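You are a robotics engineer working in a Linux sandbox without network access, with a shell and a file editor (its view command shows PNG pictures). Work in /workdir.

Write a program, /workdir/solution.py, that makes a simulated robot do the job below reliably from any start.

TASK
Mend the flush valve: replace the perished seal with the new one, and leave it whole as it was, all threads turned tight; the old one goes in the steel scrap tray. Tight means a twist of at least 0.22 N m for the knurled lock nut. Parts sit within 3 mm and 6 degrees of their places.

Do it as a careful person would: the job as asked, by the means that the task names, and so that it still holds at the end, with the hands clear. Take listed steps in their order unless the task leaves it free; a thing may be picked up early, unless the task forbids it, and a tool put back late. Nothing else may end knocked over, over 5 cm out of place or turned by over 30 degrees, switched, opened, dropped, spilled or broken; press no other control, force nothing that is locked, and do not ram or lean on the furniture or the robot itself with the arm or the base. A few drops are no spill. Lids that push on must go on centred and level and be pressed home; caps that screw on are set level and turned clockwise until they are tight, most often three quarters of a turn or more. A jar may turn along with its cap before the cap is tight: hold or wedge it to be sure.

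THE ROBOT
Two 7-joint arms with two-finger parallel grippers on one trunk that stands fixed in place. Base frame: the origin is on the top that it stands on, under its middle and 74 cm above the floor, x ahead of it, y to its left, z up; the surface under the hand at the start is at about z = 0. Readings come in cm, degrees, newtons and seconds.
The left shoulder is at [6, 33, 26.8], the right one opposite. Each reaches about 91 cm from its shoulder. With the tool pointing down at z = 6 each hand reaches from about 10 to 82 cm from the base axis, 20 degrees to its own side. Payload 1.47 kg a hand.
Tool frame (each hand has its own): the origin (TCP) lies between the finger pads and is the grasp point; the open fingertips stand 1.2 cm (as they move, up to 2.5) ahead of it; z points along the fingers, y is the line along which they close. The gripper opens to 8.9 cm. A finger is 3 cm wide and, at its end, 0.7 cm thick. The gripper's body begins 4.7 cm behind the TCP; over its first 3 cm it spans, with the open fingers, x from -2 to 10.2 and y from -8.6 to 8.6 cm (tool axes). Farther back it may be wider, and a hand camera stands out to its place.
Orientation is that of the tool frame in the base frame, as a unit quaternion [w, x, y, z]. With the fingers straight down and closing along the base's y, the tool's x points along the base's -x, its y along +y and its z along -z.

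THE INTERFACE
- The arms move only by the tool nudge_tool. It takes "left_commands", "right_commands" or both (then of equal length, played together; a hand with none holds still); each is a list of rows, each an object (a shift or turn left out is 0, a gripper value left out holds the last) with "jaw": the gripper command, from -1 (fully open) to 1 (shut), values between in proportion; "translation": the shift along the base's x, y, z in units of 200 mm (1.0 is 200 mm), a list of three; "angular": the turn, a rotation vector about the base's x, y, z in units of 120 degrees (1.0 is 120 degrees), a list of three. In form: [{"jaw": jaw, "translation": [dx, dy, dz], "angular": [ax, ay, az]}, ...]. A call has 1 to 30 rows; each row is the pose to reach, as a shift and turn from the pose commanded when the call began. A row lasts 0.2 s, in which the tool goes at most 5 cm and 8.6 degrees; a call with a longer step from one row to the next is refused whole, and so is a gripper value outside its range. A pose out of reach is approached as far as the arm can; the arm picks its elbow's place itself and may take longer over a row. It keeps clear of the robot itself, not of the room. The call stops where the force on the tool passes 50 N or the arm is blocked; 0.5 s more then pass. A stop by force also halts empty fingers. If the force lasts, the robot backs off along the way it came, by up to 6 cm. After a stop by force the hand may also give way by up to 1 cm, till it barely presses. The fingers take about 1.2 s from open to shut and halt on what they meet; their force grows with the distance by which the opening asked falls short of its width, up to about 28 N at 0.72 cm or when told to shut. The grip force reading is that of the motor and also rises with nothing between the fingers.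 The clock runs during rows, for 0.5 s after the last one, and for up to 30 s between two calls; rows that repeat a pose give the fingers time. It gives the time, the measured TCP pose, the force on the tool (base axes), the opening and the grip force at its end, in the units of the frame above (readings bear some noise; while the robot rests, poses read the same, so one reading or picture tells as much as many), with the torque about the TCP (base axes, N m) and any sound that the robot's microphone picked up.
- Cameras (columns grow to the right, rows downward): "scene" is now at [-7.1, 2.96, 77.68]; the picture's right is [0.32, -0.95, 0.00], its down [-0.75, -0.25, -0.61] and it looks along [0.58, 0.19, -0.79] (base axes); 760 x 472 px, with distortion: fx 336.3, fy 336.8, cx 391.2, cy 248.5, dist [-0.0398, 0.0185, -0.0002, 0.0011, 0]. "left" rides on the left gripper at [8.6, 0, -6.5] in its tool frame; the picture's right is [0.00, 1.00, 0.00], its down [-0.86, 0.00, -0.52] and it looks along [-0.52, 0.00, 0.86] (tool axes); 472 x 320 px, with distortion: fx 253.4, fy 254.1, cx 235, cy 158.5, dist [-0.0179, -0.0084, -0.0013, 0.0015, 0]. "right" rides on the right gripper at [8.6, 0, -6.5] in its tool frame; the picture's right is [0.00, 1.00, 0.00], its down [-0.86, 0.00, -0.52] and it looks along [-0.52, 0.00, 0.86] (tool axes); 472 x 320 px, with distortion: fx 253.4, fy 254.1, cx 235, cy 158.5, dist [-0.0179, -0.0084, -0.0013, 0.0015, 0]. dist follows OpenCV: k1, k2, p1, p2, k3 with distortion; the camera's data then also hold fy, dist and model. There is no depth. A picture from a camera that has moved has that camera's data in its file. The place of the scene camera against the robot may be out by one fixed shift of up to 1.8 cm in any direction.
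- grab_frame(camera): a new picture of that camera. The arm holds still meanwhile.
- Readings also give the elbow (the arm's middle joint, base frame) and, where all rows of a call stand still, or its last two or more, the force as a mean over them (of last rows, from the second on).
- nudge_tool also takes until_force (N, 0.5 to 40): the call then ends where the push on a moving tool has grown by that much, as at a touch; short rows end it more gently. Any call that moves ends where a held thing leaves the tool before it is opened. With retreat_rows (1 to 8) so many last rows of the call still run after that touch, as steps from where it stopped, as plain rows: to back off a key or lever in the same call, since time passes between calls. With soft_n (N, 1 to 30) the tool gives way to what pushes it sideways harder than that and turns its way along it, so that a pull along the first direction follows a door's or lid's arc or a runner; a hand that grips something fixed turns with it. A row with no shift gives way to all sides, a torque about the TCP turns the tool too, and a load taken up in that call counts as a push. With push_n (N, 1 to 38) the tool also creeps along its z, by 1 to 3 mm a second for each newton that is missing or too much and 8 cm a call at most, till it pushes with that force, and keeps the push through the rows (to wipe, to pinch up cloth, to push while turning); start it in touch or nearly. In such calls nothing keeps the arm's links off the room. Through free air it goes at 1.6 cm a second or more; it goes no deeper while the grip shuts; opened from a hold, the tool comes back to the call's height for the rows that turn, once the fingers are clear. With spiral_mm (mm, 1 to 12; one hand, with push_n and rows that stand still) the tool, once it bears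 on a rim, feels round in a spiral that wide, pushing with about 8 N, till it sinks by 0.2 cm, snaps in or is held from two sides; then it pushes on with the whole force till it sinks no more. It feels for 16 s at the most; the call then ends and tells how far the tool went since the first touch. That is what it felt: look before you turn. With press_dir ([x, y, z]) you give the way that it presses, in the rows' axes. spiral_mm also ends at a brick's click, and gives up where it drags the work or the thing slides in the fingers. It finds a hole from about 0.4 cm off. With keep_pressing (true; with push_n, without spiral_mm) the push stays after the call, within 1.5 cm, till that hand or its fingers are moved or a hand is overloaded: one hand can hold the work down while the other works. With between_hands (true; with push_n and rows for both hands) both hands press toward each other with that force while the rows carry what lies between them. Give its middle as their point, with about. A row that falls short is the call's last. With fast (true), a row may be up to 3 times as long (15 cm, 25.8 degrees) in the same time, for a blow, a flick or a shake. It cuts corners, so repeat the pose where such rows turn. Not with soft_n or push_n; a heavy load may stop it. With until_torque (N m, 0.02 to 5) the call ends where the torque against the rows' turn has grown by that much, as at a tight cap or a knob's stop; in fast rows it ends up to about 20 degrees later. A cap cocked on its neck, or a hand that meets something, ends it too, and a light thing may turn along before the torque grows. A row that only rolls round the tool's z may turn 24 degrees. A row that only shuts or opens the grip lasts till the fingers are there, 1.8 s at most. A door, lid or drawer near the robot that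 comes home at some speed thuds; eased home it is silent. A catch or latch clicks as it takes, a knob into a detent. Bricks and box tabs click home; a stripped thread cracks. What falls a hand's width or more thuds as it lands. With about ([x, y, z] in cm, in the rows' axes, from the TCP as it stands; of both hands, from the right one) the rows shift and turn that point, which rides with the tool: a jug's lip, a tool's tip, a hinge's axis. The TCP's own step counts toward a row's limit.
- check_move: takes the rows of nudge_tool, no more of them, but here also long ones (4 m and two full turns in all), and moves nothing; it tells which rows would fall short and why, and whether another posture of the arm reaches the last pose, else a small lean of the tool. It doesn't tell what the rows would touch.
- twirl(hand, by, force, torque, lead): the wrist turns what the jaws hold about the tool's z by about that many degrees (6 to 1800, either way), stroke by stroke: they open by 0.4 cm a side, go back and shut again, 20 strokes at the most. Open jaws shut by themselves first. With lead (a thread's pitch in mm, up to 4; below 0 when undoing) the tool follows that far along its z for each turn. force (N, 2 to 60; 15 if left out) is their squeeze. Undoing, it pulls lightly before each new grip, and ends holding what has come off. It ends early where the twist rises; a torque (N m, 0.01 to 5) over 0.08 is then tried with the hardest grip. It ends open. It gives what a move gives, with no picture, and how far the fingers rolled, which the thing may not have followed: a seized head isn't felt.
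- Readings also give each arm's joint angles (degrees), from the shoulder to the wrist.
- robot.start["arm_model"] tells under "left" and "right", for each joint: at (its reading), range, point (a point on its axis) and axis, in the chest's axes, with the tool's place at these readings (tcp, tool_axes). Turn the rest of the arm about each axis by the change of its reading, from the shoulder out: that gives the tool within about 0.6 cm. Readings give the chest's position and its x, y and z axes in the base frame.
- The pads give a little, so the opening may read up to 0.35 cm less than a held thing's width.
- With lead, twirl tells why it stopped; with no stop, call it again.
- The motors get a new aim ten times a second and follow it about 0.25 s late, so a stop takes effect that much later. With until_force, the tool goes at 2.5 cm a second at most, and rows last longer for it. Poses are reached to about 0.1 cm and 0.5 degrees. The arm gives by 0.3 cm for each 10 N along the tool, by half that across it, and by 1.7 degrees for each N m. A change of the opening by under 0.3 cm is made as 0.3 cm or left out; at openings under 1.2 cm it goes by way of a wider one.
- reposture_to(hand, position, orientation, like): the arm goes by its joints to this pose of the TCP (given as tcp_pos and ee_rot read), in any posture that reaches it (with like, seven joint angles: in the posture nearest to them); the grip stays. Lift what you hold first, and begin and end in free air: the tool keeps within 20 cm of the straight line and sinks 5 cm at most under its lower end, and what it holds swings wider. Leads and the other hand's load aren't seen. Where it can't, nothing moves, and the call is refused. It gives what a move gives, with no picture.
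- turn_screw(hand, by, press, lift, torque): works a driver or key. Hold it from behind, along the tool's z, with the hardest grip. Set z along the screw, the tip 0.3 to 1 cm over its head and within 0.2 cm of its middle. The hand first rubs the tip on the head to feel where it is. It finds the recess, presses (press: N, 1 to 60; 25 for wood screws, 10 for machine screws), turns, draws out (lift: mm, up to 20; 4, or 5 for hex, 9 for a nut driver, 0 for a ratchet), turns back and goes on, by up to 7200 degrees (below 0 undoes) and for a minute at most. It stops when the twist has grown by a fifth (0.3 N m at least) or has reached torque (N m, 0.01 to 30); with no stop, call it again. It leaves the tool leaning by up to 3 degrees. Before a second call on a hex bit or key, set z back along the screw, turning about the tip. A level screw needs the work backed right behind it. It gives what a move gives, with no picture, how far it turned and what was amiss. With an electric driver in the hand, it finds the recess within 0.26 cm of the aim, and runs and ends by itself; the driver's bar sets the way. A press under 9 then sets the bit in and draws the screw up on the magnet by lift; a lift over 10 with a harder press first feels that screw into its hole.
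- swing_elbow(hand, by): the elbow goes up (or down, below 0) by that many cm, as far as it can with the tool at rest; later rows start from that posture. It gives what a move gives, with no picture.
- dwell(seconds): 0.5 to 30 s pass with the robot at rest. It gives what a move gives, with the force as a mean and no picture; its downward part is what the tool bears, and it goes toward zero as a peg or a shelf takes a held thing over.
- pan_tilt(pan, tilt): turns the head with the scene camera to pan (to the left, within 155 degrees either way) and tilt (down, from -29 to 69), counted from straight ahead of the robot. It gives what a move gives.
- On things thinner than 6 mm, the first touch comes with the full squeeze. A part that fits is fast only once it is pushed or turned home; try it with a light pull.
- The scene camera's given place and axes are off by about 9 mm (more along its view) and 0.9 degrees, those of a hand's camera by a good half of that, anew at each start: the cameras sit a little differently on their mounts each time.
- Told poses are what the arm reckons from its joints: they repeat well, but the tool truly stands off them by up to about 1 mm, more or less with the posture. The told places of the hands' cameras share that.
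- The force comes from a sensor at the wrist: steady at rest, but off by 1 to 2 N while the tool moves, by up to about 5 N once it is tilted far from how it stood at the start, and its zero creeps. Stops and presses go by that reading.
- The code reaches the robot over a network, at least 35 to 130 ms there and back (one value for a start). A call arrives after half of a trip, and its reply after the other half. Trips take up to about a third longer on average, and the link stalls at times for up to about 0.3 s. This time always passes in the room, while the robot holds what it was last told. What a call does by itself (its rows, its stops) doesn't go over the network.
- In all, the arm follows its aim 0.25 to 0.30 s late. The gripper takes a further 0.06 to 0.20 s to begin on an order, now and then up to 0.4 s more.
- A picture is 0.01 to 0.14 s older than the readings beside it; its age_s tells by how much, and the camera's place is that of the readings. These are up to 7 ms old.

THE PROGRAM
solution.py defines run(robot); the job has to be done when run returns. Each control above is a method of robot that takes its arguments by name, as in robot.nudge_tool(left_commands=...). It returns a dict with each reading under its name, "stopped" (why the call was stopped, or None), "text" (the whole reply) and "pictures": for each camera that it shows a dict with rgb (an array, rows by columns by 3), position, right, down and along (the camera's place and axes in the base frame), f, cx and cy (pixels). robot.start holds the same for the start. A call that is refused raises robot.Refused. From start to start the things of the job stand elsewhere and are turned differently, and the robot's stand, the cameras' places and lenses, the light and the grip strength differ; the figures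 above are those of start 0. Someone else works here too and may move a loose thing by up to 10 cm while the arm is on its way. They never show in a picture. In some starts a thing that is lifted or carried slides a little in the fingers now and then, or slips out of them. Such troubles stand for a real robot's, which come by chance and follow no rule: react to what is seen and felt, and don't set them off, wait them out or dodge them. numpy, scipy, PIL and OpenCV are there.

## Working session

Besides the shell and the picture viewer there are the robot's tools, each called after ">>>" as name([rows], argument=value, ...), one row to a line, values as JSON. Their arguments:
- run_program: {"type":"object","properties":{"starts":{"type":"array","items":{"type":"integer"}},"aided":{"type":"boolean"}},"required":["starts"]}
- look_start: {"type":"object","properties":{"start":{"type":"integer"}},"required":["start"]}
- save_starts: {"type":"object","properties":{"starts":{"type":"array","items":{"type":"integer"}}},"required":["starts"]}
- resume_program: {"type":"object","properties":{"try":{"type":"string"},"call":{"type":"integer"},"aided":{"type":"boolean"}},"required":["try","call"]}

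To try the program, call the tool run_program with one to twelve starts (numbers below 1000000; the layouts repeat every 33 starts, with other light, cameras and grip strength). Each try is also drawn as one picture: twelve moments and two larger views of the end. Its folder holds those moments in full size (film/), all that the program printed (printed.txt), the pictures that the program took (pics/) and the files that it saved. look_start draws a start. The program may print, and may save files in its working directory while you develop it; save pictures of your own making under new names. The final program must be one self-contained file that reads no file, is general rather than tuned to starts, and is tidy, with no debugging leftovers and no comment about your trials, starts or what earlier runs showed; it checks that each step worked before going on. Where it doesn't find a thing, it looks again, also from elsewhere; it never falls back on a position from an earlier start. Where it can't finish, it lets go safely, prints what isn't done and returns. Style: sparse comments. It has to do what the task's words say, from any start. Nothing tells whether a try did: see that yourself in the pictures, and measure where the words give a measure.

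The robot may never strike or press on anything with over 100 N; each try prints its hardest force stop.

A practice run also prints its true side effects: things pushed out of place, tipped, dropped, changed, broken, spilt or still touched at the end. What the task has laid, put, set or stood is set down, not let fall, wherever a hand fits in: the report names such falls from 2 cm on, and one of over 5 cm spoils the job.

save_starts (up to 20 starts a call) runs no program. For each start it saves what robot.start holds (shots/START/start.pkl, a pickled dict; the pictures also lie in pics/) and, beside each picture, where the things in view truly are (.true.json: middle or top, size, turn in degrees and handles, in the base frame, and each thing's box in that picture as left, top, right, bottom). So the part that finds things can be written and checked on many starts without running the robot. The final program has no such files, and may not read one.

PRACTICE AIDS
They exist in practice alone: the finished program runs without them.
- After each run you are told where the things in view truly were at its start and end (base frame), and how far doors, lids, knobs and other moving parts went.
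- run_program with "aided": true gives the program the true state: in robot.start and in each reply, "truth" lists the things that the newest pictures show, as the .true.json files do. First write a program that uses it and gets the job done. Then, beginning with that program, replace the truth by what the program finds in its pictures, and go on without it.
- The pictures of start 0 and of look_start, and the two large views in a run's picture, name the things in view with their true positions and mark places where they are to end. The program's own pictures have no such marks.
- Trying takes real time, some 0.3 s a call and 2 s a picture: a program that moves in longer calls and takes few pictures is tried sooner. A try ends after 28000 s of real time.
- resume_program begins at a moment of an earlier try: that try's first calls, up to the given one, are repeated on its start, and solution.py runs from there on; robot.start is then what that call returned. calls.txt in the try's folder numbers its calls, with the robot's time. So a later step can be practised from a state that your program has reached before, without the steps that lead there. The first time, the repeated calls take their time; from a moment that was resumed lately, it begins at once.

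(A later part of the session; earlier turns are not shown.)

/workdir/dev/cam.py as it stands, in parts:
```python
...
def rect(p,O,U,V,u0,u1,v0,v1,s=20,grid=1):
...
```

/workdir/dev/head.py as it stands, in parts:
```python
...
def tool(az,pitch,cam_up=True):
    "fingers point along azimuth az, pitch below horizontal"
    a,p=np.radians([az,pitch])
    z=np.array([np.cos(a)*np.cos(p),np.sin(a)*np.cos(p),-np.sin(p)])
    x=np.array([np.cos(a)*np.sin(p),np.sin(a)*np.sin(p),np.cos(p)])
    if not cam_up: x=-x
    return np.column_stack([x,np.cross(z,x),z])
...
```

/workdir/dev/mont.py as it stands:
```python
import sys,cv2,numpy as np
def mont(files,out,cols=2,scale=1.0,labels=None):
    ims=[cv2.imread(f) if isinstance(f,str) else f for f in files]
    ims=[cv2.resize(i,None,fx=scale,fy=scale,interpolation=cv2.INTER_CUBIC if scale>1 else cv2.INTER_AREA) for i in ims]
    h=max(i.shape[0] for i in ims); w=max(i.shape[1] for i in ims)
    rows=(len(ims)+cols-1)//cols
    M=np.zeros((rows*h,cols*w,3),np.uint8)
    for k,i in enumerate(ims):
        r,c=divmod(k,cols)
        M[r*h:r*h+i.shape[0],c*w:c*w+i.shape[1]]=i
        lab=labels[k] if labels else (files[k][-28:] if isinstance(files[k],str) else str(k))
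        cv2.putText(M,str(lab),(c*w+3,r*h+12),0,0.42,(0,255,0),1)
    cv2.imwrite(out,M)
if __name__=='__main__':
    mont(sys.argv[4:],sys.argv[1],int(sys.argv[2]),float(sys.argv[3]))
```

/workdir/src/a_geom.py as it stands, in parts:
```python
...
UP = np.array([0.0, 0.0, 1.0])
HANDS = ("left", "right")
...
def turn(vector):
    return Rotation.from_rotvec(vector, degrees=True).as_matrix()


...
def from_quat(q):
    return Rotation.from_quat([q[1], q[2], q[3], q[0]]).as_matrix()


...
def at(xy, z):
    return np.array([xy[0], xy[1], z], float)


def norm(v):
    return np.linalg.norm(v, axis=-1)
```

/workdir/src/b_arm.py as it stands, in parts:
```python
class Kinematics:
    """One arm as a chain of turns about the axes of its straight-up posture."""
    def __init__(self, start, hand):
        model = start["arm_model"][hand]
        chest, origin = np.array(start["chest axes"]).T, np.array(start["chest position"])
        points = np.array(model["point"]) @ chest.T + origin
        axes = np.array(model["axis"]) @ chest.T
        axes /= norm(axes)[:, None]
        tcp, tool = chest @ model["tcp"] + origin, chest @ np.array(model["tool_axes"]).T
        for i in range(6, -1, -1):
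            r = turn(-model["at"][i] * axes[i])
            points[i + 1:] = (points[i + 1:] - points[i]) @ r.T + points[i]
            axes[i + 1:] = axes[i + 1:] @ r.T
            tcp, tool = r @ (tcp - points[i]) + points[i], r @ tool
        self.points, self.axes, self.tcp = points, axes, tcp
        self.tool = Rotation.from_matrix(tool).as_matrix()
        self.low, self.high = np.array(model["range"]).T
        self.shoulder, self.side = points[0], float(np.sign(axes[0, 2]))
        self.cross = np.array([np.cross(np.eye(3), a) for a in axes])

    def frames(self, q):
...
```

View /tmp/m.png

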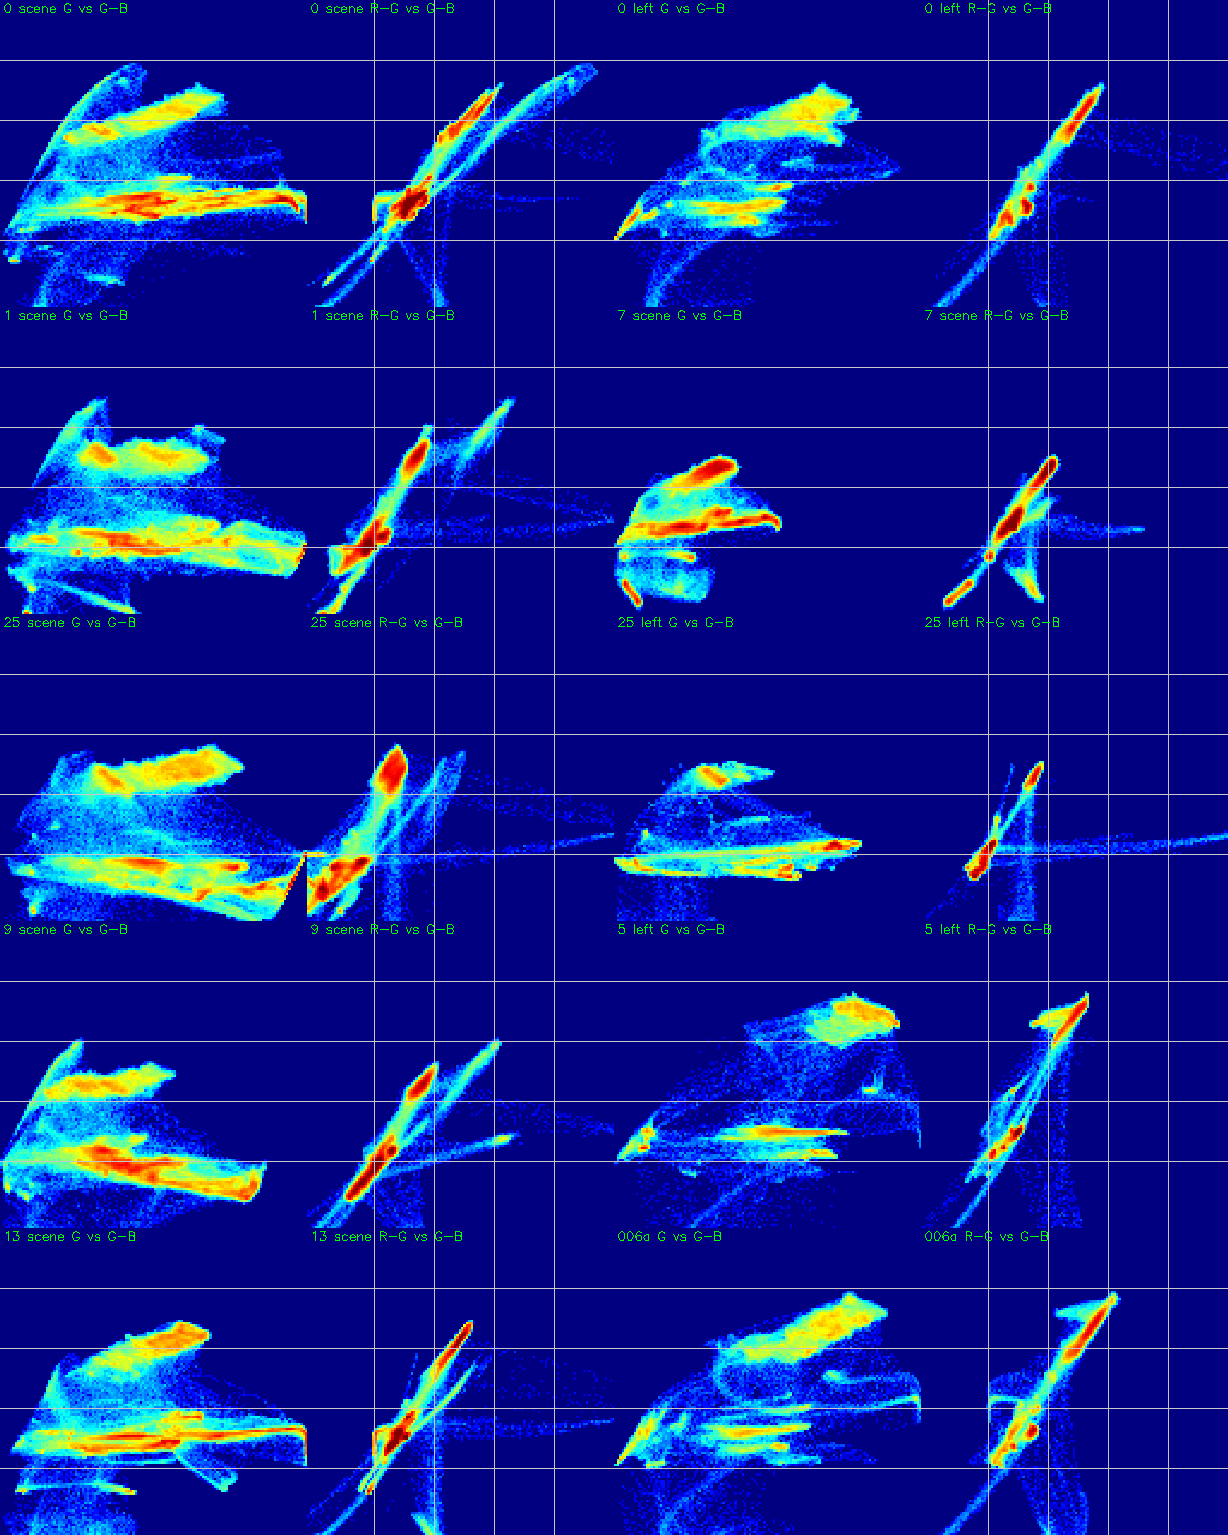

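```bash
cd /workdir; cat > src/c_vision.py <<'E'


# Parts as stacked cylinders (radius, bottom, top, colour), at their heights in the whole valve.
BASE = [(4.65, 0.0, 1.2, "grey"), (2.1, 1.2, 3.2, None), (0.42, 3.2, 16.1, None)]
OLD_SEAL = [(2.35, 3.2, 3.7, "worn")]
NEW_SEAL = [(2.35, 3.2, 3.7, "red")]
TUBE = [(2.2, 3.7, 4.2, None), (2.15, 4.2, 7.8, "blue"), (1.2, 7.8, 12.7, "pale")]
HOUSING = [(2.9, 1.2, 5.5, None), (2.9, 5.5, 13.35, "cream"), (1.3, 13.35, 14.4, "pale")]
NUT = [(1.67, 14.4, 16.0, "dark")]
TRAY = (6.5, 5.5, 2.8)


def standing(shape, z=0.0):
    drop = min(c[1] for c in shape) - z
    return [(r, z0 - drop, z1 - drop, colour) for r, z0, z1, colour in shape]


def cast(shape, eye, rays, shrink=0.0):
    """Distance (in ray lengths) to the first cylinder hit, and that cylinder's index or -1."""
    a = rays[..., 0] ** 2 + rays[..., 1] ** 2 + 1e-9
    b = (eye[..., 0] * rays[..., 0] + eye[..., 1] * rays[..., 1]) / a
    c = b * b - (eye[..., 0] ** 2 + eye[..., 1] ** 2) / a
    rise = np.where(np.abs(rays[..., 2]) < 1e-6, 1e-6, rays[..., 2])
    nearest, index = np.full(a.shape, np.inf), np.full(a.shape, -1)
    for i, (r, z0, z1, _) in enumerate(shape):
        half = np.sqrt(np.maximum(c + (r - shrink) ** 2 / a, 0))
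        t0, t1 = (z0 + shrink - eye[..., 2]) / rise, (z1 - shrink - eye[..., 2]) / rise
        enter = np.maximum(-b - half, np.minimum(t0, t1))
        hit = (enter < np.minimum(-b + half, np.maximum(t0, t1))) & (enter < nearest)
        nearest, index = np.where(hit, enter, nearest), np.where(hit, i, index)
    return nearest, index


def ring(radius, z, count):
    a = (np.arange(count) + 0.5) * 2 * np.pi / count
    return np.column_stack([radius * np.cos(a), radius * np.sin(a), np.full(count, z)])


def grid_around(centre, reach, step):
    line = np.arange(-round(reach / step), round(reach / step) + 1) * step
    shifts = np.stack(np.meshgrid(line, line), -1).reshape(-1, 2)
    return np.asarray(centre)[:2] + shifts[norm(shifts) <= reach + 1e-6]


class Palette:
    """A camera's colours, scaled so that grey things have yellowness 0 and the table top has 1."""

    def __init__(self):
        self.samples = np.zeros((0, 3))
        self.grey, self.wood = np.array([5.0, 0.0]), np.array([35.0, 0.08])
        self.tint, self.level = np.array([0.0, 0.0, 0.7]), 130.0

    def learn(self, image):
        if len(self.samples) > 40000:
            return
        pixels = image[3::6, 3::6].reshape(-1, 3)
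        r, g, b = pixels.T
        usable = (g > 40) & (pixels.max(1) < 245) & (np.abs(r - g - 0.7 * (g - b)) < 22) & (g - b > -0.25 * g)
        self.samples = np.vstack([self.samples, pixels[usable]])
        r, g, b = self.samples.T
        terms, yellow = np.column_stack([np.ones(len(g)), g]), g - b
        if len(g) < 300:
            return
        grey, wood = (np.array([v, 0.0]) for v in np.percentile(yellow, [20, 97]))
        for width in (25, 20, 12, 8, 6):
            is_wood = yellow > terms @ (grey + wood) / 2
            near = np.abs(yellow - np.where(is_wood, terms @ wood, terms @ grey)) < width
            if min((near & is_wood).sum(), (near & ~is_wood).sum()) < 60:
                return
            grey, wood = (self.fit_line(g[near & side], yellow[near & side]) for side in (~is_wood, is_wood))
        level = np.median(g[near & is_wood])
        if (wood - grey) @ [1, level] > 17:
            self.grey, self.wood, self.level = grey, wood, level
            self.tint = np.linalg.lstsq(np.column_stack([terms, yellow])[near], (r - g)[near], rcond=None)[0]

    @staticmethod
    def fit_line(x, y):
        slope = np.cov(x, y)[0, 1] / (x.var() + 150)
        return np.array([y.mean() - slope * x.mean(), slope])

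    def classes(self, image):
        r, g, b = np.moveaxis(image, -1, 0)
        grey = self.grey[0] + self.grey[1] * g
        gap = np.maximum(self.wood[0] + self.wood[1] * g - grey, 15)
        yellow = (g - b - grey) / gap
        red = (r - g - self.tint[0] - self.tint[1] * g - self.tint[2] * (g - b)) / gap
        wood = (yellow > 0.72) & (red < 0.25)
        light = g / (np.median(g[wood]) if wood.mean() > 0.03 else self.level)
        wood &= light > 0.25
        plain = ~wood & (np.abs(red) < 0.4)
        return {"wood": wood, "red": red > 0.8, "blue": yellow < -0.6, "dark": plain & (light < 0.5),
                "grey": plain & (np.abs(yellow) < 0.4) & (light > 0.25), "steel": plain & (yellow > -0.6),
                "cream": plain & (yellow > 0.15) & (light > 0.5), "pale": plain & (yellow > -0.3) & (light > 0.55),
                "worn": plain & (yellow > -0.2)}


class View:
    """A picture with its camera model; mount holds the camera's measured shift and turn on its bracket."""

    def __init__(self, picture, palette, mount, spheres=(), hulls=()):
        self.picture, self.mount = picture, mount
        self.told = np.array([picture["right"], picture["down"], picture["along"]], float)
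        self.image = cv2.GaussianBlur(picture["rgb"].astype(np.float32), (0, 0), 0.8)
        palette.learn(self.image)
        self.classes = palette.classes(self.image)
        self.robot = np.full(self.image.shape[:2], 1e4, np.float32)
        eye = self.eye()
        for *centre, radius in sorted(map(tuple, spheres), key=lambda s: -norm(s[:3] - eye)):
            ray = centre - eye
            u = np.cross(ray, [0.1, 0.2, 1.0])
            v = np.cross(ray, u)
            self.cover(centre + ring(radius, 0, 12)[:, :2] @ [u / norm(u), v / norm(v)], norm(ray))
        for corners in hulls:
            self.cover(corners, 0.0)

    def cover(self, points, distance):
        uv = self.project(points)
        uv = uv[uv[:, 0] > -1e4]
        if len(uv) > 2:
            cv2.fillConvexPoly(self.robot, cv2.convexHull(uv.astype(np.int32)), float(distance))

    def eye(self, mount=None):
        return self.picture["position"] + (self.mount if mount is None else mount)[:3] @ self.told

    def project(self, points, mount=None):
        mount, pic = self.mount if mount is None else mount, self.picture
        local = (points - self.eye(mount)) @ (turn(mount[3:]) @ self.told).T
        depth = np.maximum(local[..., 2], 1e-3)
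        x, y = local[..., 0] / depth, local[..., 1] / depth
        k1, k2, p1, p2, k3 = pic.get("dist", np.zeros(5))
        r2 = np.minimum(x * x + y * y, 4.0)
        gain = 1 + r2 * (k1 + r2 * (k2 + r2 * k3))
        uv = np.stack([pic["f"] * (x * gain + 2 * p1 * x * y + p2 * (r2 + 2 * x * x)) + pic["cx"],
                       pic.get("fy", pic["f"]) * (y * gain + 2 * p2 * x * y + p1 * (r2 + 2 * y * y)) + pic["cy"]], -1)
        uv[r2 >= 4.0] = -1e4
        return uv

    def pixels(self, points):
        """Index of each point's pixel, and whether the point is in the picture and not behind the robot."""
        u, v = np.moveaxis(np.rint(self.project(points)).astype(int), -1, 0)
        rows, columns = self.robot.shape
        index = v.clip(0, rows - 1), u.clip(0, columns - 1)
        inside = (u == index[1]) & (v == index[0])
        return index, inside & (self.robot[index] > norm(points - self.eye()))

    def colour_score(self, groups, index, seen):
        score, count = 0.0, 0
        for colour, member in groups:
            counted = member & seen
            total = member.sum(-1)
            doubt = 0.25 * (total - counted.sum(-1))
            hits = (self.classes[colour][index] & counted).sum(-1)
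            share = (hits + 0.3 * doubt) / (counted.sum(-1) + doubt + 1e-6)
            score, count = score + np.log(share + 0.02) * (total > 2), count + (total > 2)
        return np.exp(score / np.maximum(count, 1))

    def find(self, shape, places, z=0.0):
        """Score from 0 to 1 for the shape standing at each place, by its colours and the table around it."""
        eye, scores = self.eye(), np.zeros(len(places))
        bases = np.column_stack([places, np.full(len(places), z)])
        r, z0, z1, key = max((c for c in shape if c[3]), key=lambda c: (c[3] != "pale", c[2]))
        index, seen = self.pixels(bases[:, None] + ring(0.7 * r, z1, 6))
        hits = (self.classes[key][index] & seen).sum(1)
        halo = self.pixels(bases[:, None] + ring(max(c[0] for c in shape) + 1.5, shape[0][1], 8))[0]
        chosen = np.flatnonzero((hits >= 3) & (self.classes["wood"][halo].sum(1) >= 2))
        if not len(chosen):
            return scores
        bases = bases[chosen]
        margin = max(0.5, 2.5 * np.median(norm(bases - eye)) / self.picture["f"])
        pattern = []
        for r, z0, z1, colour in shape:
            if colour:
                pattern += [ring(0.55 * r, z1, 8), ring(0.8 * r, z1, 16), ring(r + margin, z0, 16)]
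                pattern += [ring(k, h, 10) for h in np.arange(z1, z0, -2.0) for k in (0.7 * r, r + margin)]
        points = bases[:, None] + np.vstack(pattern)
        origin, rays = (eye - bases)[:, None], points - eye
        label = cast(shape, origin, rays)[1]
        outside = cast(shape, origin, rays, -0.6 * margin)[1] < 0
        index, seen = self.pixels(points)
        groups = [(colour, np.isin(label, [i for i, c in enumerate(shape) if c[3] == colour]))
                  for colour in {c[3] for c in shape if c[3]}]
        seen &= ~outside | (self.robot[index] >= 1e4)
        scores[chosen] = self.colour_score(groups + [("wood", outside)], index, seen)
        return scores

    def find_tray(self, places):
        """Best score, middle and turn of the steel tray among the places."""
        a, b, height = TRAY
        bases = np.column_stack([places, np.full(len(places), height)])
        index, seen = self.pixels(bases[:, None] + ring(3.5, 0, 8))
        halo = self.pixels(bases[:, None] + ring(11, 0, 12))[0]
        bases = bases[((self.classes["steel"][index] & seen).sum(1) >= 6) & (self.classes["wood"][halo].sum(1) >= 4)]
        if not len(bases):
            return 0.0, None, 0.0
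        square = ring(1, 0, 40)
        square /= np.abs(square).max(1, keepdims=True)
        yaws, scores = np.arange(0, 180, 10), []
        for yaw in yaws:
            inner, rim, outer = (square * [a + m, b + m, 0] @ turn(yaw * UP).T for m in (-3.0, -0.7, 0.9))
            facing = ((self.eye() - bases[:, None] - outer) * outer).sum(-1) > 0
            points = np.concatenate([bases[:, None] + np.vstack([inner[::2], rim]),
                                     bases[:, None] + outer - height * facing[..., None] * UP], 1)
            outside = np.broadcast_to(np.arange(100) >= 60, points.shape[:2])
            scores.append(self.colour_score([("steel", ~outside), ("wood", outside)], *self.pixels(points)))
        scores = np.array(scores)
        best = scores.max(0)
        top = best.argmax()
        plateau = (best > best[top] - 0.02) & (norm(bases - bases[top]) < 3)
        return best[top] ** 2, bases[plateau, :2].mean(0), float(yaws[scores[:, top].argmax()])

    def outline(self, shape, base):
        """Visible rims and flanks of the shape, as points from its base with their normals in the picture."""
        eye = self.eye() - base
        points, tangents = [], []
        for r, z0, z1, colour in shape:
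            for z in (z0, z1):
                if not any(c[0] == r and z in c[1:3] and c[1:3] != (z0, z1) for c in shape):
                    points.append(ring(r, z, 16 + int(16 * r)))
                    tangents.append(np.cross(UP, points[-1]) / r)
            for side in (-1, 1):
                a = np.arctan2(eye[1], eye[0]) + side * np.arccos(min(1, r / norm(eye[:2])))
                points.append(np.array([at([r * np.cos(a), r * np.sin(a)], z) for z in np.arange(z0 + 0.2, z1, 0.4)]))
                tangents.append(np.tile(UP, (len(points[-1]), 1)))
        points, tangents = np.vstack(points), np.vstack(tangents)
        keep = (cast(shape, eye, points - eye, 0.02)[0] > 1) & self.pixels(base + points)[1]
        points, tangents = points[keep], tangents[keep]
        along = self.project(base + points + 0.05 * tangents) - self.project(base + points)
        return points, along[:, ::-1] * [1, -1] / (norm(along)[:, None] + 1e-9)

    def contrast(self, uv, normals):
        ahead, behind = (cv2.remap(self.image, (uv + k * normals).astype(np.float32), None, cv2.INTER_LINEAR,
                                   borderMode=cv2.BORDER_REPLICATE) for k in (0.8, -0.8))
        step = ahead - behind
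        mean = step.mean(-1, keepdims=True)
        return norm(mean + 2.5 * (step - mean)) / ((ahead + behind).mean(-1) / 2 + 60)

    def snap(self, shape, base, reach):
        """The place within reach where the shape's outline lies best on the picture's edges, and how well."""
        for span, step in ((reach, 0.08), (0.08, 0.02)):
            points, normals = self.outline(shape, base)
            if len(points) < 20:
                return base, 0.0
            trials = np.array([at(xy, base[2]) for xy in grid_around(base, span, step)])
            scores = np.tanh(self.contrast(self.project(trials[:, None] + points), normals) / 0.15).mean(1)
            base = trials[scores.argmax()]
        return base, scores.max()

    def edges(self, shape, base, reach):
        """Outline points with the nearest strong edge of each, and a weight."""
        points, normals = self.outline(shape, base)
        uv, shifts = self.project(base + points), np.arange(-reach, reach + 0.01, 0.2)
        contrast = self.contrast(uv[:, None] + shifts[:, None] * normals[:, None], normals[:, None])
        peak = (contrast * (1 - 0.3 * (shifts / reach) ** 2)).argmax(1)
        weight = np.tanh(contrast.max(1) / 0.12) * (peak > 0) * (peak < len(shifts) - 1)
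        return points, uv + shifts[peak, None] * normals, normals, weight


def calibrate(views, shape, place):
    """Fits the shape's place and the mount of the one camera that took all the views."""
    mount = views[0].mount
    for round_number, reach in enumerate((2.5, 2.5, 2.0, 1.5)):
        if round_number == 0:
            found = [v.edges(shape, v.snap(shape, at(place, 0), 1.5)[0], reach) for v in views]
        else:
            found = [v.edges(shape, at(place, 0), reach) for v in views]

        def misfit(x):
            gaps = [w * ((v.project(at(x, 0) + points, x[2:]) - uv) * normals).sum(1)
                    for v, (points, uv, normals, w) in zip(views, found)]
            gaps = np.concatenate(gaps)
            return np.concatenate([gaps / (1 + gaps ** 2 / 0.5) ** 0.25, 3.0 * x[2:]])

        fit = optimize.least_squares(misfit, np.concatenate([place, mount]), max_nfev=20)
        place, mount[:] = fit.x[:2], fit.x[2:]
    return place, float(np.sqrt(np.mean(fit.fun ** 2)))
E
cat >> src/b_arm.py <<'E'

    def spheres(self, q, opening):
        """Spheres (x, y, z, radius) that cover the arm's links and then the hand."""
        rs, ts = self.frames(np.asarray(q, float))
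        link = LINKS[:, 0].astype(int)
        local = np.vstack([self.shoulder + LINKS[:, 1:4] * [1, self.side, 1],
                           self.tcp + hand_spheres(opening)[:, :3] @ self.tool.T])
        link = np.concatenate([link, np.full(len(local) - len(link), 7)])
        centres = (rs[..., link, :, :] @ local[:, :, None])[..., 0] + ts[..., link, :]
        radii = np.concatenate([LINKS[:, 4], hand_spheres(opening)[:, 3]])
        return np.concatenate([centres, np.broadcast_to(radii[:, None], centres.shape[:-1] + (1,))], -1)
E
python3 - <<'E'
s=open('/workdir/src/b_arm.py').read()
s='''

# Link number, then x, y, z from the shoulder with the right arm straight up, then radius.
LINKS = np.array([
    (0, 0, 0, -26, 6.5), (0, -8, 0, -24, 2.5), (0, 0, 0, -18, 5), (1, 0, 0, -9, 5), (1, 0, -1, 0, 5.8),
    (2, 0, 8, 0, 5.5), (2, 0, 8, 7, 5), (2, 0, 4, 12, 5), (2, 0, 0, 16, 5), (3, 0, 0, 22, 5), (3, 5.2, 1, 29.3, 5.5),
    (4, 5.2, -8, 29.3, 5.5), (4, -2.5, -8, 32, 5), (4, -2.5, -2, 36, 5), (4, -2.5, 0, 42, 4.6), (5, -2.5, 0, 48, 4.6),
    (5, -2.5, -4, 55, 4.6), (5, -2.5, -6, 63.5, 4.6), (6, -2.5, 0, 63.5, 4.6), (6, -10.1, 0, 62, 4.8),
    (6, -10.1, 0, 69, 4.6)], float)
MAST = np.array([(0, 0, 2, 5.5), (4.5, 0, 9.5, 3.2), (0, 0, 9, 3.8), (-8, 0, 9, 4)]
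                + [(-0.1 * (z - 10), 0, z, 2.4) for z in range(14, 72, 3)] + [(-8, 0, 78, 7)], float)


def tip_ahead(opening):
    return np.sqrt(5.5 ** 2 - (opening / 2 - 0.9) ** 2) - 3.0


def hand_spheres(opening):
    """The hand in its tool frame; the last four spheres are the fingers."""
    half, tip = opening / 2, tip_ahead(opening)
    body = [(0, 0, -13, 4.3), (8.9, 0, -7.8, 2.0), (5.5, 0, -10.5, 1.5), (-4.2, 0, -9.6, 2.4), (0, 0, -6.5, 2.2)]
    sides = [(2.5, -8.5, 3.2), (3.2 + 0.55 * half, -4.5, 2.2), (half + 1.8, tip - 4.2, 1.7), (half + 0.4, tip - 1.4, 1.6)]
    return np.array(body + [(0, s * y, z, r) for y, z, r in sides for s in (-1, 1)], float)


def finger_hulls(opening):
    half, tip = opening / 2 - 0.15, tip_ahead(opening) + 0.2
    profile = [(half, tip), (half + 1.4, tip), (half, -3.5), (half + 3.0, tip - 3.2), (half + 6.5, -3.5)]
    return [np.array([(x, side * y, z) for y, z in profile for x in (-1.7, 1.7)]) for side in (-1, 1)]
'''+s
open('/workdir/src/b_arm.py','w').write(s)
E
cat > dev/lib.py <<'E'
import pickle,json,sys,glob,os,time
sys.path.insert(0,'/workdir/dev')
from mont import mont
exec(''.join(open(f).read() for f in sorted(glob.glob('/workdir/src/[a-z]_*.py'))))
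np.set_printoptions(precision=2,suppress=True,linewidth=200)
STARTS=[s for s in range(33) if s!=26]
def load(st): return pickle.load(open(f'/workdir/shots/{st}/start.pkl','rb'))
def truth(st):
    T={}
    for c in ('scene','left','right'):
        for t in json.load(open(f'/workdir/shots/{st}/pics/000_{c}.true.json'))['things']: T.setdefault(t['name'],t)
    return T
def paint(v):
    im=v.picture['rgb'][:,:,::-1].copy(); o=np.zeros_like(im)
    for k,c in (('grey',(128,128,128)),('cream',(200,255,255)),('dark',(60,0,60)),('wood',(0,150,0)),('blue',(255,0,0)),('red',(0,0,255))): o[v.classes[k]]=c
    o[v.robot<1e4]=(o[v.robot<1e4]*0.6+np.array([90,60,0])).astype(np.uint8)
    return o
def start_view(s,c):
    K={h:Kinematics(s,h) for h in HANDS}
    sp=[MAST]+[K[h].spheres(s[h+'_joint angles'],s[h+'_opening'])[:(len(LINKS) if h==c else None)] for h in HANDS]
    hulls=[s[c+'_tcp_pos']+f@from_quat(s[c+'_ee_rot']).T for f in finger_hulls(s[c+'_opening'])] if c!='scene' else []
    return View(s['pictures'][c],Palette(),np.zeros(6),np.vstack(sp),hulls)
E
cat > dev/v2.py <<'E'
exec(open('/workdir/dev/lib.py').read())
ims=[]
for st in (0,7,25,5,9,3):
    s=load(st)
    for c in ('scene','left','right'):
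        v=start_view(s,c); ims.append(cv2.resize(paint(v),(500,320)))
mont(ims,'/tmp/m.png',3,1)
E
python3 dev/v2.py
```

```text
(no output)
```

View /tmp/m.png

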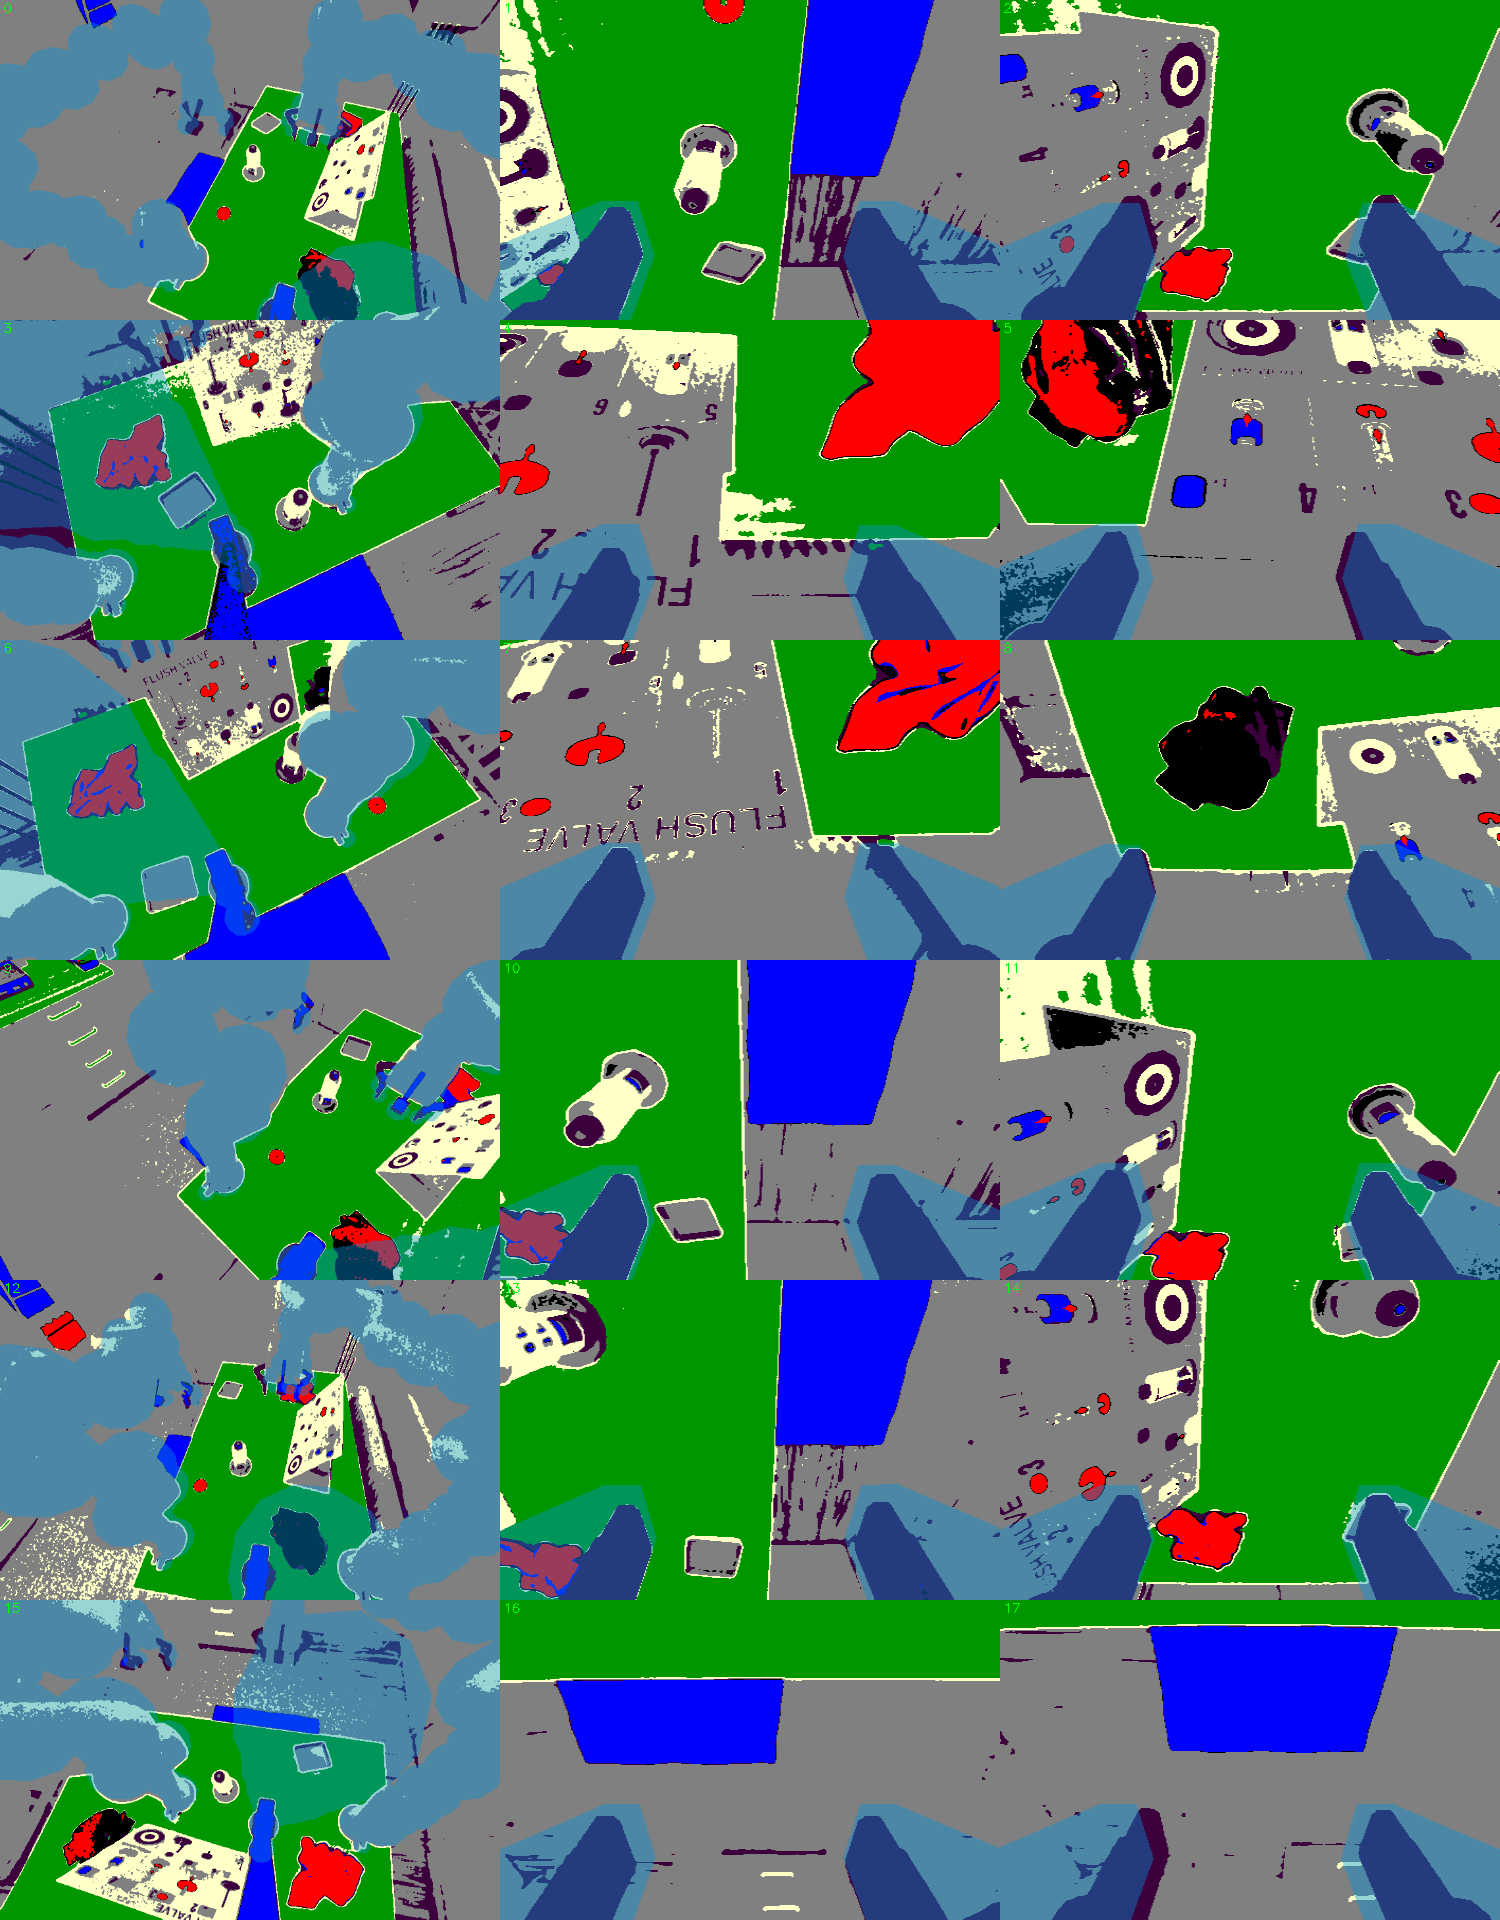

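```bash
cd /workdir; cat > dev/v3.py <<'E'
exec(open('/workdir/dev/lib.py').read())
from cam import rect
for st in (0,3,5,7,18,30): s=load(st); print(s['head pan, tilt'],s['pictures']['scene']['position'])
ims=[]
for n in ['m0','m1','m2']:
    p=pickle.load(open(f'runs/020_start17/{n}.pkl','rb')); print(p['position'])
    ims.append(rect(p,[0,0,0],[1,0,0],[0,0,-1],-20,15,-70,3,10,1))
for st in (17,3): ims.append(rect(load(st)['pictures']['scene'],[-2,0,0],[0,1,0],[0,0,-1],-15,15,-70,3,10,1))
mont(ims,'/tmp/m.png',5,1)
E
python3 dev/v3.py
```

```text
[18.4, 52.2] [-7.1   2.96 77.68]
[9.1, 68.5] [-9.33  1.06 75.39]
[40.8, 58.0] [-9.56  5.56 76.78]
[-23.0, 71.6] [-10.31  -2.41  75.02]
[-38.3, 65.4] [-10.27  -4.52  75.76]
[27.8, 46.7] [-7.06  4.73 78.63]
[40.26 13.45 36.6 ]
[39.75 13.29 41.62]
[23.14 23.1  38.07]
```

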